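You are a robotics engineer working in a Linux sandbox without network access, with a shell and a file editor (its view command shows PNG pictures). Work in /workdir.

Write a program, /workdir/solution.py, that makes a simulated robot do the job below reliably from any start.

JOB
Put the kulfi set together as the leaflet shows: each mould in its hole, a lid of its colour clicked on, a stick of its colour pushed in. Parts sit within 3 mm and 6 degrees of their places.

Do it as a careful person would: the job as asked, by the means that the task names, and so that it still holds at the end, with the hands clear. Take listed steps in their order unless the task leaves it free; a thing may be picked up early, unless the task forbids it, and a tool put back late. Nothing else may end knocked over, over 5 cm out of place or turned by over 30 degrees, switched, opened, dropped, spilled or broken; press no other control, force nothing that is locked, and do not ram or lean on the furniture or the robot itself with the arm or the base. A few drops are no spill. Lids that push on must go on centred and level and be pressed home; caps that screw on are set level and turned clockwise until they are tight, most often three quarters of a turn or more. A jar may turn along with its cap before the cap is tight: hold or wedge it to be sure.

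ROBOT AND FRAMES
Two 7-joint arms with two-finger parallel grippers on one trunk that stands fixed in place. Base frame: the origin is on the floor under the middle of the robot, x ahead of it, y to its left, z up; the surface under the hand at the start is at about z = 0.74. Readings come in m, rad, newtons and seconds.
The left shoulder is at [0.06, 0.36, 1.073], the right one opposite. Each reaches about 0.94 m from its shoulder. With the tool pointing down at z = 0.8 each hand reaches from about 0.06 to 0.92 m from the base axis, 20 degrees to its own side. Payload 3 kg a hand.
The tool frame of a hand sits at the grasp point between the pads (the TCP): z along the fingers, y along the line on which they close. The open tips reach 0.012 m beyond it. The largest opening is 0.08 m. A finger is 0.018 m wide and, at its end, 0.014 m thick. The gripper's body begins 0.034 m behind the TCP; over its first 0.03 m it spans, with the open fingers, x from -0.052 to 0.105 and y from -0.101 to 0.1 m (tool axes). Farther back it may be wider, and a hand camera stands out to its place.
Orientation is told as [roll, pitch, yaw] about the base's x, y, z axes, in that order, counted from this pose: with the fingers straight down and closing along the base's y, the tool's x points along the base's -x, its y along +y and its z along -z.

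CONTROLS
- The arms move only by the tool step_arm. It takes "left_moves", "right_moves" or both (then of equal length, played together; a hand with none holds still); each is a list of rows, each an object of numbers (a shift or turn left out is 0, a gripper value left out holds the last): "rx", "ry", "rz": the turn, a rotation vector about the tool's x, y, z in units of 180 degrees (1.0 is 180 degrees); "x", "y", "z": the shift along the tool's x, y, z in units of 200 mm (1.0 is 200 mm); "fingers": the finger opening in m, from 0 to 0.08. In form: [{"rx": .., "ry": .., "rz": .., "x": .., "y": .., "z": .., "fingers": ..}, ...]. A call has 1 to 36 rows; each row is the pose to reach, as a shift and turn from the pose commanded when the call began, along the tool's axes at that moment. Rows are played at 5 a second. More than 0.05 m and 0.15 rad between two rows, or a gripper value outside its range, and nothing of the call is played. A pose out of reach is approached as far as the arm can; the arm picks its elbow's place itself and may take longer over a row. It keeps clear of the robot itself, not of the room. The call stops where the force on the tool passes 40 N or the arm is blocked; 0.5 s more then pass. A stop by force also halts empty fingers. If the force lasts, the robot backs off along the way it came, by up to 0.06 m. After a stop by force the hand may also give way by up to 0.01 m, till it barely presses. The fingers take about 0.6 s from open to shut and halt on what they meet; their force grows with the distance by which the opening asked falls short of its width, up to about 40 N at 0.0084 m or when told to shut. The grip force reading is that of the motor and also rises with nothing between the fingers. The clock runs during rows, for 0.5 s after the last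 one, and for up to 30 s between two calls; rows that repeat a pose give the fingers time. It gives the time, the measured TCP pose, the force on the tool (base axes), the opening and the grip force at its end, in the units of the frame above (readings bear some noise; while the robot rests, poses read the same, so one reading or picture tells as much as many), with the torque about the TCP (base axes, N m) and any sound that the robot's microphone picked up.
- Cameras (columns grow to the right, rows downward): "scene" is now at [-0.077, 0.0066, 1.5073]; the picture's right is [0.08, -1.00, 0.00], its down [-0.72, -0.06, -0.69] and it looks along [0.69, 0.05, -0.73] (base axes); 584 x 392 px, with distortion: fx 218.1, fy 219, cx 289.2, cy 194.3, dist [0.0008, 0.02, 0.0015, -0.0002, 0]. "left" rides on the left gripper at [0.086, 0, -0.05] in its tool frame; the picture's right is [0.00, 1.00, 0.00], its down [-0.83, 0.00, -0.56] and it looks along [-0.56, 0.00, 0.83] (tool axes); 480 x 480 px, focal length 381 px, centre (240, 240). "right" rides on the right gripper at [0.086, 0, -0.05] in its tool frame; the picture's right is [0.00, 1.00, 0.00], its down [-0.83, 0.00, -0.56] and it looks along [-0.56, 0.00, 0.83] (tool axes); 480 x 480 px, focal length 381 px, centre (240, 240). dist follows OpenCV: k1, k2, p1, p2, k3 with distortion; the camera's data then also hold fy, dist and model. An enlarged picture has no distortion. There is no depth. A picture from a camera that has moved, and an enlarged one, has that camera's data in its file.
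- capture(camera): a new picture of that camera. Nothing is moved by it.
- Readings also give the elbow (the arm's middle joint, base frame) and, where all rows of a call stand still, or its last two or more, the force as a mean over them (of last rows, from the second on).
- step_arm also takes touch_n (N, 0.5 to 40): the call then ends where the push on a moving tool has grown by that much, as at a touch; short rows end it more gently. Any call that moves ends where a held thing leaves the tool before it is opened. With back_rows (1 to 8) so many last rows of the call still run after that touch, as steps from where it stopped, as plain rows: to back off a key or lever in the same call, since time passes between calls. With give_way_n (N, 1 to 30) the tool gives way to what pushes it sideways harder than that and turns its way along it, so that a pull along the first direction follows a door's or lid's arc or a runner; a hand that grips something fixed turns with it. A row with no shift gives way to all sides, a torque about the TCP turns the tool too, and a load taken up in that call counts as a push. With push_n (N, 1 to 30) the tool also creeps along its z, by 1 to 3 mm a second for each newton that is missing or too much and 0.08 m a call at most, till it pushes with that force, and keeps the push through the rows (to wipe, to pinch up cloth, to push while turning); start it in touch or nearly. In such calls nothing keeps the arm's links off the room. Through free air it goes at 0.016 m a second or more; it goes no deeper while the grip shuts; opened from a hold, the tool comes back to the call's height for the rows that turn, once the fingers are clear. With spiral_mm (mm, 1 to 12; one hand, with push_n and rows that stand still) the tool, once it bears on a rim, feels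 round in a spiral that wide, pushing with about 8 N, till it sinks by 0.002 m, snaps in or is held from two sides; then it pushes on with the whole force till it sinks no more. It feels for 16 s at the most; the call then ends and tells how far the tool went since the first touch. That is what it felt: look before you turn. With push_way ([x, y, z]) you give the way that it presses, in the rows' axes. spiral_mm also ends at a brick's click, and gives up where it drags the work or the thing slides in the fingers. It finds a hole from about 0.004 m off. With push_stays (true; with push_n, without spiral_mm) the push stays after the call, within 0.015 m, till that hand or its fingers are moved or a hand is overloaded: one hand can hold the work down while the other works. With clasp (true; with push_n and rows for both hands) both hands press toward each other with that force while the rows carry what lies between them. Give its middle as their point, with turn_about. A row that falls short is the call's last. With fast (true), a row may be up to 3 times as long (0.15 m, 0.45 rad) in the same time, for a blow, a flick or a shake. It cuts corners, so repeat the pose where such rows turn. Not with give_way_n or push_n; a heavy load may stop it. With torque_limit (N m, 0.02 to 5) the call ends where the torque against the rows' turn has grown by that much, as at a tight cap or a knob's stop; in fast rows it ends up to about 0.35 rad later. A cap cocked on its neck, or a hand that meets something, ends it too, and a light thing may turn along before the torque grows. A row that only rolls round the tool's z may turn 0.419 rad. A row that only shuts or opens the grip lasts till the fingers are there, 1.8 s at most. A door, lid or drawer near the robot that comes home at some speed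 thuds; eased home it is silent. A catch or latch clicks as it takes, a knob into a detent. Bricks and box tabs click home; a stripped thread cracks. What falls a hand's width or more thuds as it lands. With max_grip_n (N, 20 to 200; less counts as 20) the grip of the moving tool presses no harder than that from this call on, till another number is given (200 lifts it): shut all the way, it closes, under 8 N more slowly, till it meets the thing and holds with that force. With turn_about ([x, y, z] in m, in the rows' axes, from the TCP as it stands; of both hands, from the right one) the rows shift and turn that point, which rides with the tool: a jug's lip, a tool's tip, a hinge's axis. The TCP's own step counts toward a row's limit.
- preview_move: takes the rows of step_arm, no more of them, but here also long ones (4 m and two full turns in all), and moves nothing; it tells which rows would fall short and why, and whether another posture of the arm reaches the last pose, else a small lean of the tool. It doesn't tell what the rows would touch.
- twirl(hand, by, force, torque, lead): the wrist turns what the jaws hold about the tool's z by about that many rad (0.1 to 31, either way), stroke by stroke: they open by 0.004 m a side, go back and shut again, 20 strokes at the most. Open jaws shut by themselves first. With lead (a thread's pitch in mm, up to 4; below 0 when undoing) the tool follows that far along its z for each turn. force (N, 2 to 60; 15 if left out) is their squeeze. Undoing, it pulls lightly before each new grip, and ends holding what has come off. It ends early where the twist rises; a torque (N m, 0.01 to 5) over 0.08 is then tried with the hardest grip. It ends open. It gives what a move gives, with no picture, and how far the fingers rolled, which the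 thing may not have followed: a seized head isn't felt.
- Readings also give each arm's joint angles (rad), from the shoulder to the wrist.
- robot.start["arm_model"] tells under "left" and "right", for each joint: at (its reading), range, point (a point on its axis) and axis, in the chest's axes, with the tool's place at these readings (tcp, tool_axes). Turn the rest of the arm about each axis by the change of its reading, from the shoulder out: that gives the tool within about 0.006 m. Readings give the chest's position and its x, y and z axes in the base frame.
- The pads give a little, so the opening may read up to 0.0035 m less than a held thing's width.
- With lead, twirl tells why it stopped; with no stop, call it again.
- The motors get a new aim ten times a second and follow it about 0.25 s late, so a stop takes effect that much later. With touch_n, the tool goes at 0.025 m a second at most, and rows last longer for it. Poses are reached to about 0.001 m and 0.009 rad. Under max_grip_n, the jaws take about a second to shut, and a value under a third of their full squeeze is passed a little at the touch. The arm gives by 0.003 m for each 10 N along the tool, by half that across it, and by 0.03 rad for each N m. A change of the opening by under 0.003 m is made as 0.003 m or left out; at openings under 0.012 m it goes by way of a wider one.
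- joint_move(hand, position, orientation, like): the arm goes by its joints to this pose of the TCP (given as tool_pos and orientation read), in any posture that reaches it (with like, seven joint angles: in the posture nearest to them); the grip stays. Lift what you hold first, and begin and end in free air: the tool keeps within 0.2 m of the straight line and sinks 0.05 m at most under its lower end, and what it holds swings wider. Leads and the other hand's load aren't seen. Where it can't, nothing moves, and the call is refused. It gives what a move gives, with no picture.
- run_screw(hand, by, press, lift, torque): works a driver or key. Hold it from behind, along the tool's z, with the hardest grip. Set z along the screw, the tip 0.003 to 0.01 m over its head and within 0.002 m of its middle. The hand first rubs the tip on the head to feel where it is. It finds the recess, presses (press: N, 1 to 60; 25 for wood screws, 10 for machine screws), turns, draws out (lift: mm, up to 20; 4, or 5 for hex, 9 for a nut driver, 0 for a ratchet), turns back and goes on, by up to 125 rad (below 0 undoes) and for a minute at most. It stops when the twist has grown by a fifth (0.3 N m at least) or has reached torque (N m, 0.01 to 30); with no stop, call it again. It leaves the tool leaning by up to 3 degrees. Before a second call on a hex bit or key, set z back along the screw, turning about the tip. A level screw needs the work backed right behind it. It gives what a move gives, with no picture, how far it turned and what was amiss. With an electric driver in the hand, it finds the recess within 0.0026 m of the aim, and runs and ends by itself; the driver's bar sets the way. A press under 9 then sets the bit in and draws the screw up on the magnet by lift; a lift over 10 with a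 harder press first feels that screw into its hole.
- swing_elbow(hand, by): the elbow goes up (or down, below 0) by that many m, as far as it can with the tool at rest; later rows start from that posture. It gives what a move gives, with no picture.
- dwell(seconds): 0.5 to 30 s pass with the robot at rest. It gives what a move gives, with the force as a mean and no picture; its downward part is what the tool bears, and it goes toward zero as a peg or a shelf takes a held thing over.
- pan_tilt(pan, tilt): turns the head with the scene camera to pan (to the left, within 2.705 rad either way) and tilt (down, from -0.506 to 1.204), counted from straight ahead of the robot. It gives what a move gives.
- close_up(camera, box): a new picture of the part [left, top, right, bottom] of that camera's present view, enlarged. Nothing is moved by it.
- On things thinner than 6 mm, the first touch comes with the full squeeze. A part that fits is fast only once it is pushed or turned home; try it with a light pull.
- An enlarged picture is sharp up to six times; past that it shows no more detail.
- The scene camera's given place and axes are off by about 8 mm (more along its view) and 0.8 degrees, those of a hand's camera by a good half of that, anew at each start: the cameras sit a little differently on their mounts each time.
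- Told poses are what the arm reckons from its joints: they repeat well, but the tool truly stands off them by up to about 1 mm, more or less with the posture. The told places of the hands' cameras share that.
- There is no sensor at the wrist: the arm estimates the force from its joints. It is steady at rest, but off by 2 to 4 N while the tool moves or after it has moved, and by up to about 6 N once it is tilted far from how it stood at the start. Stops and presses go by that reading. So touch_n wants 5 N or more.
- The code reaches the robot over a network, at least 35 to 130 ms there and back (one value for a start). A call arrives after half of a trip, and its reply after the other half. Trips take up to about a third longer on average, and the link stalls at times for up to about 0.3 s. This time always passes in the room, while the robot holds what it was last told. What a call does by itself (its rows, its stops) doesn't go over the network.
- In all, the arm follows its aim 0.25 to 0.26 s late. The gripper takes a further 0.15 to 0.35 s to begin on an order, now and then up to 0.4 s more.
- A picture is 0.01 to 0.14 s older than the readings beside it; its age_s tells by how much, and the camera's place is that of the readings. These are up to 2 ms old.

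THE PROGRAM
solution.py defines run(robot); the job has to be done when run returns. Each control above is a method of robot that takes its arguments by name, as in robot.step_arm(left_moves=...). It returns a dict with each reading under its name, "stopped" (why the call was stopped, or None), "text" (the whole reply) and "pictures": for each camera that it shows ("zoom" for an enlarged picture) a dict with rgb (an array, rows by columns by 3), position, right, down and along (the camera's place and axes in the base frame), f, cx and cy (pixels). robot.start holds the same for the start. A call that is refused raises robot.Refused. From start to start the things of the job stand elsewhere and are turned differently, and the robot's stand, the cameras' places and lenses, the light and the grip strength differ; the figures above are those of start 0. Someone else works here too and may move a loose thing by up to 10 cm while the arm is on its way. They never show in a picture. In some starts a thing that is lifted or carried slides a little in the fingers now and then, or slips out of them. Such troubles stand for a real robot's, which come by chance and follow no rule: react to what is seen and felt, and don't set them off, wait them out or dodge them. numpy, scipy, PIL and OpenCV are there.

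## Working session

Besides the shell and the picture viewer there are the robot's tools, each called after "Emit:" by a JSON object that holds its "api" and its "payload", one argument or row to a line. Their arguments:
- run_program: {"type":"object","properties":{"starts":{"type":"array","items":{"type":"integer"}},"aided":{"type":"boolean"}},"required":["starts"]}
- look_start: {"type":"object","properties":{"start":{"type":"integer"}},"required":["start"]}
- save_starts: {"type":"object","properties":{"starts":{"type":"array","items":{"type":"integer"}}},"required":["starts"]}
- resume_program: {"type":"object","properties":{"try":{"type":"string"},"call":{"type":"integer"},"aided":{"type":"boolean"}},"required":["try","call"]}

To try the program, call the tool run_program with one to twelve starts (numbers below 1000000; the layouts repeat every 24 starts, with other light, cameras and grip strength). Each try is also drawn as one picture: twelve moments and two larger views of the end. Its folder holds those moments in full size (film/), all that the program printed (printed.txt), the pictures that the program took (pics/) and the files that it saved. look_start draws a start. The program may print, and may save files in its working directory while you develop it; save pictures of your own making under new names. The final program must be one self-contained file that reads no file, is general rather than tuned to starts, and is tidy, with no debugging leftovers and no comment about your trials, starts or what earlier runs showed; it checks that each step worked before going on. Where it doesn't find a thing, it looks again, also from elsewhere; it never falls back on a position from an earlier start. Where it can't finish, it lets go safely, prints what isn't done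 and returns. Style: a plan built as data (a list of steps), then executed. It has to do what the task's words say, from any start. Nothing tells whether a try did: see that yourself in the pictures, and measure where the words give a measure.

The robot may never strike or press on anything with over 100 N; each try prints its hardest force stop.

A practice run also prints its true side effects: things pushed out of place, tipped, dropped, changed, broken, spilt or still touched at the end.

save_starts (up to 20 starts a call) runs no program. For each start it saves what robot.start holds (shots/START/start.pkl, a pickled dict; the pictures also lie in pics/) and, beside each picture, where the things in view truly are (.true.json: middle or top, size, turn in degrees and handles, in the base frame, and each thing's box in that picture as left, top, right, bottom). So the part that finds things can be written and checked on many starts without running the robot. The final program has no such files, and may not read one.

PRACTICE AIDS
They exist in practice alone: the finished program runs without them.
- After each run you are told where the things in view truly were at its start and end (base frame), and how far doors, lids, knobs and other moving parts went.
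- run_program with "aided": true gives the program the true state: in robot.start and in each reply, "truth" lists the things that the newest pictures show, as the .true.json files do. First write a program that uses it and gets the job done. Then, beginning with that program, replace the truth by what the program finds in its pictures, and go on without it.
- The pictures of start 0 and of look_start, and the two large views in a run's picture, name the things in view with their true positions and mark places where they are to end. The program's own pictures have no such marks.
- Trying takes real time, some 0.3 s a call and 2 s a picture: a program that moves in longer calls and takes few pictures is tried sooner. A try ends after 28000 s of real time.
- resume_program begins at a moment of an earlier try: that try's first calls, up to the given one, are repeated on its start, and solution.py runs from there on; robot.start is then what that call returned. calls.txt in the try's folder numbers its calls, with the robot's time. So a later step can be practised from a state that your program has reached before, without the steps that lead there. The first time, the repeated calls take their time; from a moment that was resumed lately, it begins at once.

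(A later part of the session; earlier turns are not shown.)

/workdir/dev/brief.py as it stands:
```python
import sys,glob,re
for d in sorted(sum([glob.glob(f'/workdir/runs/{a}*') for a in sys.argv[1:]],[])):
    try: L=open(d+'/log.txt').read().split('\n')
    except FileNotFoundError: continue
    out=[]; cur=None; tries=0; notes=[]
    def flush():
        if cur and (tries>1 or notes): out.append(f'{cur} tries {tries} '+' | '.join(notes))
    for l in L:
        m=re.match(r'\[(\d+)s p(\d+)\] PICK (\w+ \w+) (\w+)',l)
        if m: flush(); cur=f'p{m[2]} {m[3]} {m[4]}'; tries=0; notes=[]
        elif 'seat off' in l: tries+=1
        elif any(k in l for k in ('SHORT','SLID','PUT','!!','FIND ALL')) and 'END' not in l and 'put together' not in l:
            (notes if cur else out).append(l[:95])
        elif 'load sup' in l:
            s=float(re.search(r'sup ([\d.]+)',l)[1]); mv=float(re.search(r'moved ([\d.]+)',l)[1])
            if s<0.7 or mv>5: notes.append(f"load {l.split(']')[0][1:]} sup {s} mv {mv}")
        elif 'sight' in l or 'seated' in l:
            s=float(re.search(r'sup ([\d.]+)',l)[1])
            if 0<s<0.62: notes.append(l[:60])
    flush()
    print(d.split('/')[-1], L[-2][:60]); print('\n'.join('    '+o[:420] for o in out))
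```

Emit:
{"api": "run_program", "payload": {
  "starts": [80,81,82,83,84,85,86,87],
  "aided": true
}}

```text
start 80: the program ran to its end; ended at 1180 s after 647 calls; force stops 0; side effects: none; picture: runs/035_start80/film.png
truly, at the start (base frame, m): kulfi stand middle [0.778, 0.086, 0.765], turned 54.0 degrees; red mould middle [0.772, 0.362, 0.78], turned -24.0 degrees; red stick middle [0.501, 0.101, 0.791], turned -91.0 degrees; yellow mould middle [0.515, 0.434, 0.78], turned 86.0 degrees; yellow stick middle [0.502, 0.236, 0.791], turned -91.0 degrees; green mould middle [0.67, 0.511, 0.78], turned 70.0 degrees; green stick middle [0.5, 0.056, 0.791], turned -91.0 degrees; blue mould middle [0.579, 0.069, 0.78], turned -36.0 degrees; blue stick middle [0.501, 0.146, 0.791], turned -91.0 degrees; pink mould middle [0.779, 0.279, 0.78], turned -140.0 degrees; pink stick middle [0.5, 0.011, 0.791], turned -91.0 degrees; purple mould middle [0.635, 0.281, 0.78], turned -83.0 degrees; purple stick middle [0.502, 0.191, 0.791], turned -91.0 degrees; red lid middle [0.639, -0.183, 0.749], turned -93.0 degrees; yellow lid middle [0.849, -0.1, 0.749], turned 51.0 degrees; green lid middle [0.764, -0.244, 0.749], turned -145.0 degrees
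truly, at the end (base frame, m): kulfi stand middle [0.689, 0.058, 0.765], turned 95.0 degrees; red mould middle [0.719, 0.131, 0.788], turned -44.0 degrees; red stick middle [0.501, 0.101, 0.791], turned -91.0 degrees; yellow mould middle [0.725, 0.061, 0.788], turned 56.0 degrees; yellow stick middle [0.502, 0.236, 0.791], turned -91.0 degrees; green mould middle [0.73, -0.008, 0.788], turned 30.0 degrees; green stick middle [0.5, 0.056, 0.791], turned -91.0 degrees; blue mould middle [0.649, 0.124, 0.788], turned -66.0 degrees; blue stick middle [0.501, 0.146, 0.791], turned -91.0 degrees; pink mould middle [0.654, 0.055, 0.788], turned -140.0 degrees; pink stick middle [0.5, 0.011, 0.791], turned -91.0 degrees; purple mould middle [0.661, -0.014, 0.788], turned -81.0 degrees; purple stick middle [0.502, 0.191, 0.791], turned -91.0 degrees; red lid middle [0.719, 0.131, 0.829], turned -96.0 degrees; yellow lid middle [0.802, 0.019, 0.749], turned 136.0 degrees; green lid middle [0.73, -0.008, 0.829], turned -160.0 degrees
[1180s p275] !! Not done: fit the yellow lid; fit the blue lid; check the finished set
[1180s p275] !! END cpu 184 home 10

start 81: the program ran to its end; ended at 1458 s after 773 calls; force stops 0; side effects: none; picture: runs/035_start81/film.png
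truly, at the start (base frame, m): kulfi stand middle [0.69, 0.075, 0.765], turned 91.0 degrees; red mould middle [0.689, 0.261, 0.78], turned 158.0 degrees; red stick middle [0.507, 0.067, 0.791], turned -89.0 degrees; yellow mould middle [0.527, 0.28, 0.78], turned -6.0 degrees; yellow stick middle [0.505, 0.202, 0.791], turned -89.0 degrees; green mould middle [0.837, 0.457, 0.78], turned 169.0 degrees; green stick middle [0.508, 0.022, 0.791], turned -89.0 degrees; blue mould middle [0.623, 0.425, 0.78], turned 15.0 degrees; blue stick middle [0.506, 0.112, 0.791], turned -89.0 degrees; pink mould middle [0.787, 0.261, 0.78], turned -52.0 degrees; pink stick middle [0.509, -0.023, 0.791], turned -89.0 degrees; purple mould middle [0.483, 0.49, 0.78], turned 20.0 degrees; purple stick middle [0.506, 0.157, 0.791], turned -89.0 degrees; red lid middle [0.798, -0.292, 0.749], turned 72.0 degrees; yellow lid middle [0.612, -0.131, 0.749], turned 73.0 degrees; green lid middle [0.776, -0.095, 0.749], turned 147.0 degrees
truly, at the end (base frame, m): kulfi stand middle [0.645, 0.045, 0.765], turned 91.0 degrees; red mould middle [0.679, 0.116, 0.788], turned 125.0 degrees; red stick middle [0.507, 0.067, 0.791], turned -89.0 degrees; yellow mould middle [0.68, 0.046, 0.788], turned -25.0 degrees; yellow stick middle [0.505, 0.202, 0.791], turned -89.0 degrees; green mould middle [0.68, -0.024, 0.788], turned 117.0 degrees; green stick middle [0.508, 0.022, 0.791], turned -89.0 degrees; blue mould middle [0.609, 0.114, 0.788], turned 5.0 degrees; blue stick middle [0.506, 0.112, 0.791], turned -89.0 degrees; pink mould middle [0.61, 0.043, 0.788], turned -53.0 degrees; pink stick middle [0.509, -0.023, 0.791], turned -89.0 degrees; purple mould middle [0.611, -0.025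, 0.788], turned 1.0 degrees; purple stick middle [0.506, 0.157, 0.791], turned -89.0 degrees; red lid middle [0.679, 0.116, 0.829], turned -13.0 degrees; yellow lid middle [0.68, 0.046, 0.829], turned 144.0 degrees; green lid middle [0.68, -0.024, 0.829], turned 122.0 degrees
[1458s p317] !! END cpu 232 home 12

start 82: the program ran to its end; ended at 1373 s after 715 calls; force stops 0; side effects: none; picture: runs/035_start82/film.png
truly, at the start (base frame, m): kulfi stand middle [0.726, 0.085, 0.765], turned -11.0 degrees; red mould middle [0.628, 0.444, 0.78], turned 178.0 degrees; red stick middle [0.499, 0.083, 0.791], turned -93.0 degrees; yellow mould middle [0.589, 0.364, 0.78], turned 114.0 degrees; yellow stick middle [0.507, 0.218, 0.791], turned -93.0 degrees; green mould middle [0.773, 0.23, 0.78], turned -126.0 degrees; green stick middle [0.497, 0.038, 0.791], turned -93.0 degrees; blue mould middle [0.68, 0.281, 0.78], turned -150.0 degrees; blue stick middle [0.502, 0.128, 0.791], turned -93.0 degrees; pink mould middle [0.773, 0.339, 0.78], turned -173.0 degrees; pink stick middle [0.494, -0.007, 0.791], turned -93.0 degrees; purple mould middle [0.497, 0.369, 0.78], turned 74.0 degrees; purple stick middle [0.505, 0.173, 0.791], turned -93.0 degrees; red lid middle [0.704, -0.144, 0.749], turned -1.0 degrees; yellow lid middle [0.554, -0.314, 0.749], turned 135.0 degrees; green lid middle [0.617, -0.136, 0.749], turned -128.0 degrees
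truly, at the end (base frame, m): kulfi stand middle [0.665, 0.055, 0.765], turned -51.0 degrees; red mould middle [0.648, 0.131, 0.788], turned 148.0 degrees; red stick middle [0.499, 0.083, 0.791], turned -93.0 degrees; yellow mould middle [0.692, 0.076, 0.788], turned 85.0 degrees; yellow stick middle [0.507, 0.218, 0.791], turned -93.0 degrees; green mould middle [0.738, 0.023, 0.788], turned -135.0 degrees; green stick middle [0.497, 0.038, 0.791], turned -93.0 degrees; blue mould middle [0.594, 0.086, 0.788], turned 168.0 degrees; blue stick middle [0.502, 0.128, 0.791], turned -93.0 degrees; pink mould middle [0.637, 0.032, 0.788], turned 146.0 degrees; pink stick middle [0.494, -0.007, 0.791], turned -93.0 degrees; purple mould middle [0.683, -0.022, 0.788], turned 21.0 degrees; purple stick middle [0.505, 0.173, 0.791], turned -93.0 degrees; red lid middle [0.648, 0.131, 0.829], turned 0.0 degrees; yellow lid middle [0.692, 0.076, 0.829], turned -102.0 degrees; green lid middle [0.738, 0.023, 0.829], turned -169.0 degrees
[1373s p286] !! END cpu 232 home 12

start 83: the program ran to its end; ended at 4323 s after 2305 calls; force stops 0; side effects: kulfi lid pink is still touched; picture: runs/035_start83/film.png
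truly, at the start (base frame, m): kulfi stand middle [0.803, -0.051, 0.765], turned 24.0 degrees; red mould middle [0.636, 0.276, 0.78], turned -92.0 degrees; red stick middle [0.605, 0.049, 0.791], turned -87.0 degrees; yellow mould middle [0.72, 0.212, 0.78], turned -124.0 degrees; yellow stick middle [0.598, 0.184, 0.791], turned -87.0 degrees; green mould middle [0.912, 0.355, 0.78], turned 117.0 degrees; green stick middle [0.608, 0.004, 0.791], turned -87.0 degrees; blue mould middle [0.717, 0.314, 0.78], turned -88.0 degrees; blue stick middle [0.603, 0.094, 0.791], turned -87.0 degrees; pink mould middle [0.688, 0.128, 0.78], turned -130.0 degrees; pink stick middle [0.61, -0.041, 0.791], turned -87.0 degrees; purple mould middle [0.807, 0.22, 0.78], turned 32.0 degrees; purple stick middle [0.601, 0.139, 0.791], turned -87.0 degrees; red lid middle [0.606, -0.397, 0.749], turned 50.0 degrees; yellow lid middle [0.692, -0.375, 0.749], turned 50.0 degrees; green lid middle [0.899, 0.103, 0.749], turned 79.0 degrees
truly, at the end (base frame, m): kulfi stand middle [0.749, -0.049, 0.765], turned 76.0 degrees; red stick middle [0.605, 0.049, 0.791], turned -87.0 degrees; yellow mould middle [0.782, -0.057, 0.788], turned -144.0 degrees; yellow stick middle [0.598, 0.184, 0.791], turned -87.0 degrees; green mould middle [0.765, -0.124, 0.788], turned 50.0 degrees; green stick middle [0.608, 0.004, 0.791], turned -87.0 degrees; blue mould middle [0.731, 0.029, 0.79], turned -164.0 degrees; blue stick middle [0.603, 0.094, 0.791], turned -87.0 degrees; pink mould middle [0.576, 0.481, 0.967], turned 99.0 degrees; pink stick middle [0.61, -0.041, 0.791], turned -87.0 degrees; purple mould middle [0.697, -0.107, 0.788], turned 23.0 degrees; purple stick middle [0.601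, 0.139, 0.791], turned -87.0 degrees; red lid middle [0.8, 0.011, 0.829], turned -123.0 degrees; yellow lid middle [0.779, 0.223, 0.749], turned -75.0 degrees; green lid middle [0.899, 0.103, 0.749], turned 79.0 degrees; blue lid middle [0.736, 0.022, 0.83], turned 46.0 degrees
[4323s p997] !! Not done: fit the green lid; fit the yellow lid; fit the pink lid; fit the blue lid; check the
[4323s p997] !! END cpu 637 home 8

start 84: the program ran to its end; ended at 1203 s after 629 calls; force stops 0; side effects: none; picture: runs/035_start84/film.png
truly, at the start (base frame, m): kulfi stand middle [0.784, 0.088, 0.765], turned -78.0 degrees; red mould middle [0.795, 0.295, 0.78], turned 37.0 degrees; red stick middle [0.509, 0.142, 0.791], turned -83.0 degrees; yellow mould middle [0.52, 0.356, 0.78], turned 19.0 degrees; yellow stick middle [0.492, 0.276, 0.791], turned -83.0 degrees; green mould middle [0.684, 0.356, 0.78], turned 111.0 degrees; green stick middle [0.514, 0.097, 0.791], turned -83.0 degrees; blue mould middle [0.656, 0.457, 0.78], turned -139.0 degrees; blue stick middle [0.503, 0.186, 0.791], turned -83.0 degrees; pink mould middle [0.628, 0.237, 0.78], turned 13.0 degrees; pink stick middle [0.52, 0.053, 0.791], turned -83.0 degrees; purple mould middle [0.766, 0.492, 0.78], turned 66.0 degrees; purple stick middle [0.497, 0.231, 0.791], turned -83.0 degrees; red lid middle [0.639, -0.154, 0.749], turned -111.0 degrees; yellow lid middle [0.551, -0.284, 0.749], turned 6.0 degrees; green lid middle [0.548, -0.15, 0.749], turned 151.0 degrees
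truly, at the end (base frame, m): kulfi stand middle [0.68, 0.044, 0.765], turned -58.0 degrees; red mould middle [0.673, 0.121, 0.788], turned 15.0 degrees; red stick middle [0.509, 0.142, 0.791], turned -83.0 degrees; yellow mould middle [0.71, 0.063, 0.788], turned -61.0 degrees; yellow stick middle [0.492, 0.276, 0.791], turned -83.0 degrees; green mould middle [0.747, 0.002, 0.788], turned 20.0 degrees; green stick middle [0.514, 0.097, 0.791], turned -83.0 degrees; blue mould middle [0.613, 0.085, 0.788], turned 129.0 degrees; blue stick middle [0.503, 0.186, 0.791], turned -83.0 degrees; pink mould middle [0.649, 0.026, 0.788], turned -27.0 degrees; pink stick middle [0.52, 0.053, 0.791], turned -83.0 degrees; purple mould middle [0.687, -0.034, 0.788], turned -14.0 degrees; purple stick middle [0.497, 0.231, 0.791], turned -83.0 degrees; red lid middle [0.673, 0.121, 0.829], turned -145.0 degrees; yellow lid middle [0.71, 0.063, 0.829], turned 104.0 degrees; green lid middle [0.747, 0.002, 0.829], turned 56.0 degrees
[1203s p247] !! END cpu 204 home 12

start 85: the program ran to its end; ended at 1238 s after 702 calls; force stops 0; side effects: none; picture: runs/035_start85/film.png
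truly, at the start (base frame, m): kulfi stand middle [0.778, 0.214, 0.765], turned 73.0 degrees; red mould middle [0.685, 0.027, 0.78], turned 102.0 degrees; red stick middle [0.525, -0.02, 0.791], turned -96.0 degrees; yellow mould middle [0.633, -0.085, 0.78], turned -124.0 degrees; yellow stick middle [0.539, 0.114, 0.791], turned -96.0 degrees; green mould middle [0.523, 0.469, 0.78], turned 119.0 degrees; green stick middle [0.521, -0.065, 0.791], turned -96.0 degrees; blue mould middle [0.592, 0.395, 0.78], turned -5.0 degrees; blue stick middle [0.53, 0.025, 0.791], turned -96.0 degrees; pink mould middle [0.593, 0.301, 0.78], turned 49.0 degrees; pink stick middle [0.516, -0.109, 0.791], turned -96.0 degrees; purple mould middle [0.749, 0.41, 0.78], turned -74.0 degrees; purple stick middle [0.534, 0.07, 0.791], turned -96.0 degrees; red lid middle [0.677, -0.387, 0.749], turned -154.0 degrees; yellow lid middle [0.895, -0.19, 0.749], turned -133.0 degrees; green lid middle [0.757, -0.206, 0.749], turned -17.0 degrees
truly, at the end (base frame, m): kulfi stand middle [0.659, 0.065, 0.765], turned 93.0 degrees; red mould middle [0.69, 0.136, 0.788], turned 111.0 degrees; red stick middle [0.525, -0.02, 0.791], turned -96.0 degrees; yellow mould middle [0.694, 0.068, 0.788], turned -133.0 degrees; yellow stick middle [0.539, 0.114, 0.791], turned -96.0 degrees; green mould middle [0.697, -0.003, 0.788], turned 80.0 degrees; green stick middle [0.521, -0.065, 0.791], turned -96.0 degrees; blue mould middle [0.621, 0.133, 0.788], turned -15.0 degrees; blue stick middle [0.53, 0.025, 0.791], turned -96.0 degrees; pink mould middle [0.625, 0.064, 0.788], turned 49.0 degrees; pink stick middle [0.516, -0.109, 0.791], turned -96.0 degrees; purple mould middle [0.628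, -0.006, 0.788], turned -86.0 degrees; purple stick middle [0.534, 0.07, 0.791], turned -96.0 degrees; red lid middle [0.69, 0.136, 0.829], turned -155.0 degrees; yellow lid middle [0.663, 0.1, 0.799], turned 165.0 degrees; green lid middle [0.697, -0.003, 0.829], turned 16.0 degrees
[1238s p297] !! Not done: fit the yellow lid; fit the pink lid; check the finished set
[1238s p297] !! END cpu 194 home 10

start 86: the program ran to its end; ended at 1138 s after 616 calls; force stops 0; side effects: none; picture: runs/035_start86/film.png
truly, at the start (base frame, m): kulfi stand middle [0.705, 0.05, 0.765], turned -90.0 degrees; red mould middle [0.82, 0.167, 0.78], turned -20.0 degrees; red stick middle [0.526, 0.024, 0.791], turned -92.0 degrees; yellow mould middle [0.787, 0.324, 0.78], turned -120.0 degrees; yellow stick middle [0.532, 0.159, 0.791], turned -92.0 degrees; green mould middle [0.671, 0.203, 0.78], turned -22.0 degrees; green stick middle [0.525, -0.021, 0.791], turned -92.0 degrees; blue mould middle [0.529, 0.414, 0.78], turned 73.0 degrees; blue stick middle [0.528, 0.069, 0.791], turned -92.0 degrees; pink mould middle [0.559, 0.281, 0.78], turned 23.0 degrees; pink stick middle [0.523, -0.066, 0.791], turned -92.0 degrees; purple mould middle [0.636, 0.378, 0.78], turned 140.0 degrees; purple stick middle [0.53, 0.114, 0.791], turned -92.0 degrees; red lid middle [0.529, -0.389, 0.749], turned 129.0 degrees; yellow lid middle [0.483, -0.181, 0.749], turned 93.0 degrees; green lid middle [0.636, -0.295, 0.749], turned -84.0 degrees
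truly, at the end (base frame, m): kulfi stand middle [0.675, 0.036, 0.765], turned -70.0 degrees; red mould middle [0.684, 0.112, 0.788], turned -41.0 degrees; red stick middle [0.526, 0.024, 0.791], turned -92.0 degrees; yellow mould middle [0.708, 0.047, 0.788], turned -140.0 degrees; yellow stick middle [0.532, 0.159, 0.791], turned -92.0 degrees; green mould middle [0.732, -0.019, 0.788], turned -42.0 degrees; green stick middle [0.525, -0.021, 0.791], turned -92.0 degrees; blue mould middle [0.619, 0.09, 0.788], turned 4.0 degrees; blue stick middle [0.528, 0.069, 0.791], turned -92.0 degrees; pink mould middle [0.642, 0.024, 0.788], turned -4.0 degrees; pink stick middle [0.523, -0.066, 0.791], turned -92.0 degrees; purple mould middle [0.666, -0.042, 0.788], turned 70.0 degrees; purple stick middle [0.53, 0.114, 0.791], turned -92.0 degrees; red lid middle [0.684, 0.112, 0.829], turned -152.0 degrees; yellow lid middle [0.708, 0.047, 0.829], turned 91.0 degrees; green lid middle [0.732, -0.019, 0.829], turned -125.0 degrees
[1138s p250] !! END cpu 179 home 12

start 87: the program ran to its end; ended at 1341 s after 730 calls; force stops 0; side effects: none; picture: runs/035_start87/film.png
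truly, at the start (base frame, m): kulfi stand middle [0.761, 0.035, 0.765], turned 175.0 degrees; red mould middle [0.664, 0.287, 0.78], turned 179.0 degrees; red stick middle [0.553, 0.121, 0.791], turned -83.0 degrees; yellow mould middle [0.667, 0.487, 0.78], turned -114.0 degrees; yellow stick middle [0.538, 0.255, 0.791], turned -83.0 degrees; green mould middle [0.87, 0.512, 0.78], turned -95.0 degrees; green stick middle [0.558, 0.076, 0.791], turned -83.0 degrees; blue mould middle [0.752, 0.573, 0.78], turned -180.0 degrees; blue stick middle [0.548, 0.166, 0.791], turned -83.0 degrees; pink mould middle [0.735, 0.303, 0.78], turned -156.0 degrees; pink stick middle [0.564, 0.031, 0.791], turned -83.0 degrees; purple mould middle [0.862, 0.273, 0.78], turned -49.0 degrees; purple stick middle [0.543, 0.21, 0.791], turned -83.0 degrees; red lid middle [0.803, -0.394, 0.749], turned -128.0 degrees; yellow lid middle [0.627, -0.146, 0.749], turned 98.0 degrees; green lid middle [0.838, -0.252, 0.749], turned 27.0 degrees
truly, at the end (base frame, m): kulfi stand middle [0.671, 0.004, 0.765], turned -95.0 degrees; red mould middle [0.713, 0.07, 0.788], turned 149.0 degrees; red stick middle [0.551, 0.122, 0.791], turned -85.0 degrees; yellow mould middle [0.707, 0.001, 0.788], turned -155.0 degrees; yellow stick middle [0.537, 0.254, 0.791], turned -85.0 degrees; green mould middle [0.699, -0.068, 0.788], turned 175.0 degrees; green stick middle [0.553, 0.077, 0.791], turned -85.0 degrees; blue mould middle [0.643, 0.076, 0.788], turned 150.0 degrees; blue stick middle [0.545, 0.165, 0.791], turned -85.0 degrees; pink mould middle [0.636, 0.006, 0.788], turned -165.0 degrees; pink stick middle [0.558, 0.032, 0.791], turned -85.0 degrees; purple mould middle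 [0.63, -0.063, 0.788], turned -71.0 degrees; purple stick middle [0.541, 0.21, 0.791], turned -85.0 degrees; red lid middle [0.713, 0.07, 0.829], turned -127.0 degrees; yellow lid middle [0.707, 0.001, 0.829], turned -116.0 degrees; green lid middle [0.699, -0.068, 0.829], turned 66.0 degrees
[1341s p301] !! Not done: fit the purple lid; check the finished set
[1341s p301] !! END cpu 217 home 11
```

```bash
cd /workdir; ls; wc -l src/*.py; cat dev/build.sh; python dev/brief.py 035 | head -300
```

```text
__pycache__
dev
pics
runs
shots
solution.py
src
start0
  247 src/a_head.py
  605 src/b_vision.py
  228 src/c_arms.py
  197 src/d_planner.py
  550 src/e_job.py
   62 src/f_run.py
 1889 total
#!/bin/bash
cd /workdir
cat src/[a-z]_*.py > solution.py
if [ "$1" = dev ]; then cat dev/tail.py >> solution.py; fi
python -m py_compile solution.py && wc -l solution.py
035_start80 [1180s p275] !! END cpu 184 home 10
    [86s p24] FIND ALL
    p69 green lid right tries 0 [337s p73] !! CHAOS drop green lid [ 753.4 -177.2  876.2] | [338s p73] !! fit the green lid: the green lid slipped out of the fingers | [376s p85] FIND ALL | [395s p91]    seated sup 0.07 [-0.  -0.3 -3.6] lean 0.6 | [423s p97] !! SEARCH ('lid', 'green') ('sup 0.98 lean 1', array([ 753.8, -177.4,  749. ]), 'err
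    p97 green lid right tries 0 [446s p101] !! CHAOS drop green lid [ 746.9 -129.2  877.6] | [448s p101] !! fit the green lid: the green lid slipped out of the fingers | [485s p113] FIND ALL | [505s p119]    seated sup 0.02 [ 0.3  0.1 -0.7] lean 0.2 | [532s p125] !! SEARCH ('lid', 'green') ('sup 0.98 lean 1', array([ 752.7, -132.3,  749.1]), 'er
    p132 yellow lid right tries 0 [592s p136] !! CHAOS drop yellow lid [749.9  -1.2 893.9] | [593s p136] !! fit the yellow lid: the yellow lid slipped out of the fingers | [630s p148] FIND ALL | [650s p154]    seated sup 0.07 [ 0.2 -0.5  0.2] lean 0.6 | [717s p172] !! SEARCH ('lid', 'yellow') ('sup 0.75 lean 13', array([804.1,  19.6, 757.3]), 'err | [717s p172] !! fit the yellow lid: found no way to bring the yellow lid 
    p229 blue lid right tries 0 [1002s p233] !! CHAOS drop blue lid [606.3  21.7 894.1] | [1003s p233] !! fit the blue lid: the blue lid slipped out of the fingers | [1047s p245] FIND ALL | [1080s p251]    seated sup 0.01 [-0.3  0.3  1.2] lean 0.1 | [1102s p257] !! SEARCH ('lid', 'blue') ('sup 0.90 lean 173', array([558.3,  26.4, 750. ]), '',  | [1102s p257] !! fit the blue lid: found no way to bring the blue lid to its 
035_start81 [1458s p317] !! END cpu 232 home 12
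    [86s p24] FIND ALL
    p69 green lid right tries 0 [352s p73] !! CHAOS drop green lid [758.4 -84.2 872.2] | [353s p73] !! fit the green lid: the green lid slipped out of the fingers | [390s p85] FIND ALL | [410s p91]    seated sup 0.03 [ 0.   0.1 -0.7] lean 0.1 | [438s p97] !! SEARCH ('lid', 'green') ('sup 0.97 lean 1', array([759.1, -83.6, 748.7]), 'err[-0
    p97 green lid right tries 2 
    p106 yellow lid right tries 0 [510s p110] !! CHAOS drop yellow lid [678.4  46.1 903.2] | [511s p110] !! fit the yellow lid: the yellow lid slipped out of the fingers | [550s p122] FIND ALL | [570s p128] !!  PRESS ABOVE yellow lid [676.8  48.3 823.3]
    p137 red lid right tries 0 [642s p141] !! CHAOS drop red lid [705.6  -0.4 893.4] | [643s p141] !! fit the red lid: the red lid slipped out of the fingers | [680s p153] FIND ALL | [700s p159]    seated sup 0.03 [-0. -0.  0.] lean 0.0 | [730s p165] !! SEARCH ('lid', 'red') ('sup 0.98 lean 179', array([773.4,  -6.8, 748.4]), 'err[-
    p165 red lid right tries 0 [754s p169] !!  LET GO red lid | [773s p169] !! fit the red lid: the red lid had to be left in the open | [812s p181] FIND ALL | [832s p187]    seated sup 0.02 [-0.   0.1 -0.7] lean 0.0 | [861s p193] !! SEARCH ('lid', 'red') ('sup 0.98 lean 178', array([ 743.5, -359.8,  748.6]), '',
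    p193 red lid right tries 0 [886s p197]  PUT cost 4.60 [ 528.7 -394.2  765.4] lean 92 yaw 40 tilt -56 | [908s p199] !! fit the red lid: the red lid is not where it was | [946s p211] FIND ALL | [967s p217]    seated sup 0.03 [-0.  0.  0.] lean 0.0 | [1000s p223] !! SEARCH ('lid', 'red') ('sup 0.97 lean 91', array([ 507.2, -379.7,  764.8]), 'er
    p230 pink lid right tries 0 [1060s p234] !! CHAOS drop pink lid [606.9 -64.3 891.4] | [1061s p234] !! fit the pink lid: the pink lid slipped out of the fingers | [1098s p246] FIND ALL | [1118s p252]    seated sup 0.04 [1.5 1.  1. ] lean 0.6 | [1148s p258] !! SEARCH ('lid', 'pink') ('sup 0.91 lean 1', array([ 739.8, -317.3,  749.1]), '',
    p272 red lid right tries 0 [1241s p276]  PUT cost 1.98 [ 523.3 -237.3  748.4] lean 20 yaw 60 tilt -40
    p278 red lid left tries 0 [1279s p280] !! fit the red lid: the red lid is not where it was | [1318s p292] FIND ALL | [1343s p298]    seated sup 0.02 [0. 0. 0.] lean 0.0 | [1384s p304] !! SEARCH ('lid', 'red') ('sup 0.96 lean 1', array([ 575.5, -258. ,  748.7]), 'err
035_start82 [1373s p286] !! END cpu 232 home 12
    [93s p24] FIND ALL
    p24 blue lid right tries 0 [130s p28]  PUT cost 1.25 [ 552.8 -220.   740. ] lean 0 yaw 60 tilt 20 | [135s p28] !! CHAOS drop blue lid [ 732.3 -137.1  866.3] | [136s p28] !! draw the stand into reach: the blue lid slipped out of the fingers | [174s p40] FIND ALL | [200s p46] !! SEARCH ('lid', 'blue') ('sup 0.96 lean 167', array([ 734.5, -136.4,  750.5]), '',
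    p46 red lid right tries 0 [228s p50]  PUT cost 1.00 [ 552.8 -220.   740. ] lean 0 yaw 60 tilt 1 | [232s p50] !! CHAOS drop red lid [ 658.8 -165.2  866.3] | [233s p50] !! draw the stand into reach: the red lid slipped out of the fingers | [271s p62] FIND ALL | [296s p68] !! SEARCH ('lid', 'red') ('sup 0.96 lean 0', array([ 659.2, -163.8,  749.1]), 'err[-
    p68 blue lid right tries 0 [333s p71]    sight blue lid sup 0.56 shift [ 1.   0.6 -0.1] | [337s p72] !! draw the stand into reach: found no way to move the blue lid aside | [382s p84] FIND ALL | [382s p85] !!  LET GO blue lid | [402s p85] !! draw the stand into reach: the blue lid had to be left in the open | [442s p97] FIND ALL | [466s p103] !! SEARCH ('lid', 'blue') ('sup 0.98 lean 179', array([ 642.5, -458. ,  748
    p155 yellow lid right tries 0 [753s p159] !! CHAOS drop yellow lid [653.9 -28.1 893.5] | [754s p159] !! fit the yellow lid: the yellow lid slipped out of the fingers | [793s p171] FIND ALL | [814s p177]    seated sup 0.25 [-1.   2.   0.7] lean 0.5 | [843s p183] !! SEARCH ('lid', 'yellow') ('sup 0.98 lean 179', array([574.1, -53.5, 748.9]), 'er
    p183 yellow lid right tries 0 [870s p187]  PUT cost 5.74 [ 618.6 -293.1  765.4] lean 92 yaw 50 tilt -59 | [893s p189] !! fit the yellow lid: the yellow lid is not where it was | [931s p201] FIND ALL
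    p207 yellow lid right tries 0 [976s p211]  PUT cost 1.93 [ 534.8 -377.6  748.4] lean 20 yaw 50 tilt -38
    p220 red lid right tries 0 [1052s p224] !! CHAOS drop red lid [647.6 132.1 902.3] | [1053s p224] !! fit the red lid: the red lid slipped out of the fingers | [1094s p236] FIND ALL | [1115s p242] !!  PRESS ABOVE red lid [648.1 132.8 821.2]
    p244 purple lid left tries 3 
    p261 blue lid right tries 0 [1246s p265]  PUT cost 5.14 [ 514.4 -191.1  765.4] lean 92 yaw 80 tilt -58
    p267 blue lid right tries 0 [1287s p271]  PUT cost 1.89 [ 514.4 -197.3  748.4] lean 20 yaw 60 tilt -37
035_start83 [4323s p997] !! END cpu 637 home 8
    [85s p24] FIND ALL
    p41 red mould left tries 0 [204s p42] !! fit the red mould: the red mould is not where it was | [241s p54] FIND ALL
    p81 blue mould left tries 1 [401s p88] !! fit the green lid: found no way to bring the green lid to its seat | [401s p88] !! fit the green lid: found no way to bring the green lid to its seat | [438s p100] FIND ALL
    p106 yellow lid right tries 0 [482s p110] !! CHAOS drop yellow lid [750.3 -72.7 900. ] | [484s p110] !! fit the yellow lid: the yellow lid slipped out of the fingers | [519s p122] FIND ALL | [544s p128]    seated sup 0.04 [ 0.6 -0.8  0.3] lean 0.1 | [565s p134] !! SEARCH ('lid', 'yellow') ('sup 0.97 lean 177', array([726.6, -53.4, 798. ]), 'er
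    p134 yellow lid right tries 0 [587s p138] !!  LET GO yellow lid | [601s p138] !! fit the yellow lid: the yellow lid had to be left in the open | [641s p150] FIND ALL | [665s p156]    seated sup 0.05 [ 0.4 -0.3  4.4] lean 0.0 | [687s p162] !! SEARCH ('lid', 'yellow') ('sup 0.99 lean 178', array([ 762.2, -478.6,  748.5]), 
    p162 yellow lid right tries 0 [709s p166]  PUT cost 5.21 [ 589.7 -556.9  765.4] lean 92 yaw 20 tilt -59
    p168 yellow lid right tries 0 [746s p172]  PUT cost 1.91 [ 584.2 -558.9  748.4] lean 20 yaw 20 tilt -37
    p174 yellow lid right tries 0 [786s p178] !! CHAOS drop yellow lid [759.7 -24.7 906.1] | [787s p178] !! fit the yellow lid: the yellow lid slipped out of the fingers | [825s p190] FIND ALL | [849s p196]    seated sup 0.02 [0. 0. 0.] lean 0.0 | [876s p202] !! SEARCH ('lid', 'yellow') ('sup 0.95 lean 116', array([717.6,  -0.5, 811.7]), 'er
    p202 red lid right tries 0 [908s p206] !! CHAOS drop red lid [ 695.1 -137.4  889.2] | [908s p206] !! fit the red lid: the red lid slipped out of the fingers | [947s p218] FIND ALL | [972s p224]    seated sup 0.06 [-0.   0.2  1.2] lean 0.0 | [993s p230] !! SEARCH ('lid', 'red') ('sup 0.98 lean 178', array([ 697.3, -247.3,  748.7]), 'er
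    p230 red lid right tries 0 [1016s p234]  PUT cost 5.06 [ 589.1 -515.5  765.4] lean 92 yaw 30 tilt -58
    p236 red lid right tries 0 [1054s p240]  PUT cost 2.30 [ 584.  -518.5  748.4] lean 20 yaw 30 tilt -39 | [1059s p240] !! CHAOS drop red lid [ 623.  -497.6  883.2] | [1060s p240] !! fit the red lid: the red lid slipped out of the fingers | [1098s p252] FIND ALL | [1122s p258]    seated sup 0.04 [-0.  -0.  -0.8] lean 0.1 | [1144s p264] !! SEARCH ('lid', 'red') ('sup 0.98 lean 178', array([ 763.8, -409.8,  748.5]), 'e
    p264 red lid right tries 0 [1166s p268]  PUT cost 5.29 [ 667.1 -433.1  765.4] lean 92 yaw 50 tilt -58
    p270 red lid right tries 0 [1204s p274]  PUT cost 2.31 [ 662.3 -437.1  748.4] lean 20 yaw 70 tilt -39
    p297 blue lid right tries 1 [1369s p304] !! fit the yellow lid: found no way to bring the yellow lid to its seat | [1406s p316] FIND ALL | [1430s p322]    seated sup 0.04 [ 0.  -0.3  0.3] lean 0.1 | [1464s p328] !! SEARCH ('lid', 'yellow') ('sup 0.96 lean 178', array([728.5,   9.2, 797.9]), 'e
    p328 yellow lid left tries 0 [1490s p332] !!  LET GO yellow lid | [1506s p332] !! fit the yellow lid: the yellow lid had to be left in the open | [1542s p344] FIND ALL | [1563s p350]    seated sup 0.05 [-0.1 -0.4  0.3] lean 0.0 | [1563s p350]    seated sup 0.44 [-3.  -3.   0.6] lean 0.7 | [1591s p356] !! SEARCH ('lid', 'yellow') ('sup 0.98 lean 178', array([777.3, 221.4, 748.3]), 'e | [1619s p362] !! SEARCH ('lid', '
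    p362 pink lid left tries 0 [1652s p367] !! fit the pink lid: the pink mould is not where it was | [1691s p379] FIND ALL | [1725s p387] !! fit the pink lid: the pink mould is not where it was | [1762s p399] FIND ALL | load 1809s p407 sup 0.59 mv 6.3 | [1809s p407] !! fit the pink lid: the pink mould is not where it was | [1848s p419] FIND ALL | [1869s p425]    seated sup 0.58 [ 2.  -2.8  1.1] lean 2.7 | load 1869s p42
035_start84 [1203s p247] !! END cpu 204 home 12
    [84s p24] FIND ALL
    p24 purple lid left tries 0 [119s p28]  PUT cost 1.06 [572.6 620.  740. ] lean 0 yaw -20 tilt -10 | [127s p28] !! CHAOS drop purple lid [601.9 456.  866.6] | [128s p28] !! draw the stand into reach: the purple lid slipped out of the fingers | [166s p40] FIND ALL | [190s p46] !! SEARCH ('lid', 'purple') ('sup 0.97 lean 1', array([601.7, 453.9, 748.6]), '', No
    p49 blue lid right tries 0 [252s p53]  PUT cost 1.71 [ 712.6 -300.   740. ] lean 0 yaw 50 tilt -34
    p97 green lid left tries 0 [488s p101] !! CHAOS drop green lid [691.3 -40.6 892.6] | [489s p101] !! fit the green lid: the green lid slipped out of the fingers | [527s p113] FIND ALL | [551s p119]    seated sup 0.11 [-0.3 -0.5 -3. ] lean 0.1 | [581s p125] !! SEARCH ('lid', 'green') ('sup 0.97 lean 179', array([744. , -87. , 749.2]), 'err
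    p125 green lid right tries 0 [604s p129]  PUT cost 4.81 [ 539.5 -414.2  765.4] lean 92 yaw 40 tilt -57
    p131 green lid right tries 0 [645s p135]  PUT cost 1.87 [ 533.6 -137.1  748.4] lean 20 yaw 70 tilt -37 | [650s p135] !! CHAOS drop green lid [ 555.3 -156.9  880.1] | [651s p135] !! fit the green lid: the green lid slipped out of the fingers | [688s p147] FIND ALL | [707s p153]    seated sup 0.07 [-0.1  0.5 -2.8] lean 0.2 | [735s p159] !! SEARCH ('lid', 'green') ('sup 0.96 lean 179', array([608.9, -65.1, 749.1]), 'err
    p159 green lid right tries 0 [770s p163]  PUT cost 4.32 [ 539.5 -414.2  765.4] lean 92 yaw 40 tilt -53
    p165 green lid right tries 0 [810s p169]  PUT cost 1.90 [ 534.9 -418.   748.4] lean 20 yaw 40 tilt -38
    p178 yellow lid right tries 0 [883s p182] !! CHAOS drop yellow lid [ 598.9 -179.7  878.9] | [885s p182] !! fit the yellow lid: the yellow lid slipped out of the fingers | [924s p194] FIND ALL | [944s p200]    seated sup 0.12 [ 1.   1.7 -0.6] lean 0.5 | [972s p206] !! SEARCH ('lid', 'yellow') ('sup 0.95 lean 0', array([ 589.3, -185.5,  749.6]), 'e
035_start85 [1238s p297] !! END cpu 194 home 10
    [84s p24] FIND ALL
    p24 red mould left tries 0 [107s p28]  PUT cost 1.00 [602.6 600.  740. ] lean 0 yaw -20 tilt -1
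    p75 green lid right tries 0 [360s p79] !! CHAOS drop green lid [717.1 -72.  890.8] | [361s p79] !! fit the green lid: the green lid slipped out of the fingers | [397s p91] FIND ALL | [416s p97]    seated sup 0.11 [ 0.8 -1.7  2.5] lean 0.4 | [443s p103] !! SEARCH ('lid', 'green') ('sup 0.96 lean 0', array([716.2, -70.7, 748.8]), 'err[ 
    p110 yellow lid right tries 0 [502s p114] !! CHAOS drop yellow lid [664.4 100.2 904.5] | [503s p114] !! fit the yellow lid: the yellow lid slipped out of the fingers | [540s p126] FIND ALL | [560s p132]    seated sup 0.10 [-0.4 -1.8  0. ] lean 0.4 | [581s p138] !! SEARCH ('lid', 'yellow') ('sup 0.93 lean 55', array([666.6, 104.7, 815.2]), 'err | [581s p138] !! fit the yellow lid: found no way to bring the yellow lid 
    p174 red lid right tries 2 [755s p181] !! fit the red lid: something has come near the seat of the red lid | [792s p193] FIND ALL | [812s p199]    seated sup 0.35 [-0.4 -3.2 -2.4] lean 2.7 | [834s p205] !! SEARCH ('lid', 'yellow') ('sup 0.93 lean 0', array([662.2,  99.8, 798.7]), 'err[
    p216 pink lid left tries 0 [925s p220] !! CHAOS drop pink lid [610.4  30.2 901. ] | [926s p220] !! fit the pink lid: the pink lid slipped out of the fingers | [962s p232] FIND ALL | [986s p238]    seated sup 0.09 [ 0.2 -0.1  0.1] lean 0.6 | [1007s p244] !! SEARCH ('lid', 'pink') ('sup 0.93 lean 4', array([610.5,  30.3, 838.5]), '', No
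    p244 pink lid left tries 0 [1030s p248] !! CHAOS drop pink lid [614.3  41.5 886.4] | [1032s p248] !! fit the pink lid: the pink lid slipped out of the fingers | [1071s p260] FIND ALL | [1095s p266]    seated sup 0.03 [ 0.4 -0.4  0.4] lean 0.2 | [1116s p272] !! SEARCH ('lid', 'pink') ('sup 0.92 lean 161', array([580.7,  21.7, 788.5]), '',  | [1116s p272] !! fit the pink lid: found no way to bring the pink lid to its s
    p290 blue lid right tries 1 [1232s p297] !! fit the pink lid: found no way to bring the pink lid to its seat | [1238s p297] !! Not done: fit the yellow lid; fit the pink lid; check the finished set
035_start86 [1138s p250] !! END cpu 179 home 12
    [85s p24] FIND ALL
    p55 pink mould left tries 0 [254s p56] !! fit the pink mould: the pink mould is not where it was | [292s p68] FIND ALL
    p88 green lid right tries 0 [417s p92] !! CHAOS drop green lid [ 660.7 -224.   876.3] | [418s p92] !! fit the green lid: the green lid slipped out of the fingers | [456s p104] FIND ALL | [476s p110]    seated sup 0.14 [ 0.3  0.8 -1.2] lean 1.2 | [503s p116] !! SEARCH ('lid', 'green') ('sup 0.96 lean 17', array([ 659. , -220.6,  755.4]), 'e
    p123 yellow lid right tries 2 
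    p132 red lid right tries 0 [613s p136] !! CHAOS drop red lid [ 584.4 -210.1  881.1] | [614s p136] !! fit the red lid: the red lid slipped out of the fingers | [650s p148] FIND ALL | [670s p154]    seated sup 0.02 [ 0.2 -0.1 -1. ] lean 0.1 | [697s p160] !! SEARCH ('lid', 'red') ('sup 0.97 lean 1', array([ 585.1, -208.5,  749.2]), 'err[
    p167 purple lid right tries 0 [753s p171] !! CHAOS drop purple lid [ 656.7 -126.2  883.2] | [755s p171] !! fit the purple lid: the purple lid slipped out of the fingers | [793s p183] FIND ALL | [813s p189]    seated sup 0.02 [0. 0. 0.] lean 0.0 | [844s p195] !! SEARCH ('lid', 'purple') ('sup 0.97 lean 1', array([ 656.9, -126.3,  749.1]), ''
    p195 purple lid left tries 0 [874s p199] !! CHAOS drop purple lid [ 659.9 -125.7  868.1] | [876s p199] !! fit the purple lid: the purple lid slipped out of the fingers | [915s p211] FIND ALL | [941s p217]    seated sup 0.02 [0. 0. 0.] lean 0.0 | [973s p223] !! SEARCH ('lid', 'purple') ('sup 0.96 lean 1', array([ 658.1, -126. ,  749.1]), ''
035_start87 [1341s p301] !! END cpu 217 home 11
    [87s p24] FIND ALL
    p69 green lid right tries 5 
    p84 yellow lid right tries 0 [419s p88] !! CHAOS drop yellow lid [ 640.3 -118.7  875.1] | [420s p88] !! fit the yellow lid: the yellow lid slipped out of the fingers | [458s p100] FIND ALL | [478s p106]    seated sup 0.07 [0.1 0.1 1. ] lean 0.1 | [506s p112] !! SEARCH ('lid', 'yellow') ('sup 0.98 lean 179', array([ 605.2, -208.1,  749. ]), 
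    p112 yellow lid right tries 0 [532s p116]  PUT cost 5.04 [ 644.5 -313.1  765.4] lean 92 yaw 50 tilt -57 | [540s p116] !! CHAOS drop yellow lid [ 644.1 -208.4  883.3] | [541s p116] !! fit the yellow lid: the yellow lid slipped out of the fingers | [578s p128] FIND ALL | [598s p134]    seated sup 0.05 [0.1 0.  0.7] lean 0.1 | [636s p140] !! SEARCH ('lid', 'yellow') ('sup 0.98 lean 179', array([ 621.7, -230.7,  748.8]),
    p140 yellow lid right tries 0 [661s p144]  PUT cost 5.15 [ 644.5 -313.1  765.4] lean 92 yaw 50 tilt -57 | [668s p144] !! CHAOS drop yellow lid [ 642.  -214.   883.1] | [670s p144] !! fit the yellow lid: the yellow lid slipped out of the fingers | [706s p156] FIND ALL | [727s p162]    seated sup 0.05 [0.  0.2 0.8] lean 0.1 | [754s p168] !! SEARCH ('lid', 'yellow') ('sup 0.94 lean 0', array([ 567.2, -324.9,  749.2]), '
    p175 purple lid right tries 0 [812s p179] !! CHAOS drop purple lid [ 789.4 -126.3  867.7] | [813s p179] !! fit the purple lid: the purple lid slipped out of the fingers | [852s p191] FIND ALL | [872s p197]    seated sup 0.04 [-0. -0.  0.] lean 0.0 | [902s p203] !! SEARCH ('lid', 'purple') ('sup 0.97 lean 0', array([ 791.3, -125.5,  749.2]), ''
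    p203 purple lid right tries 0 [926s p207] !! CHAOS drop purple lid [649.6 -70.7 900.8] | [927s p207] !! fit the purple lid: the purple lid slipped out of the fingers | [966s p219] FIND ALL | [986s p225]    seated sup 0.07 [-0.1 -0.6 -0.5] lean 0.7 | [1015s p231] !! SEARCH ('lid', 'purple') ('sup 0.99 lean 115', array([667.7, -83.3, 813.6]), '' | [1015s p231] !! fit the purple lid: found no way to bring the purple lid
    p249 pink lid left tries 0 [1100s p253] !! CHAOS drop pink lid [568.  -60.  878.8] | [1102s p253] !! fit the pink lid: the pink lid slipped out of the fingers | [1146s p265] FIND ALL | [1173s p271]    seated sup 0.03 [ 0.2 -0.2 -0.6] lean 0.1 | [1203s p277] !! SEARCH ('lid', 'pink') ('sup 0.88 lean 1', array([544.2, -57.8, 749. ]), '', No
    p291 yellow lid right tries 3 [1336s p301] !! fit the purple lid: found no way to bring the purple lid to its seat | [1341s p301] !! Not done: fit the purple lid; check the finished set
```

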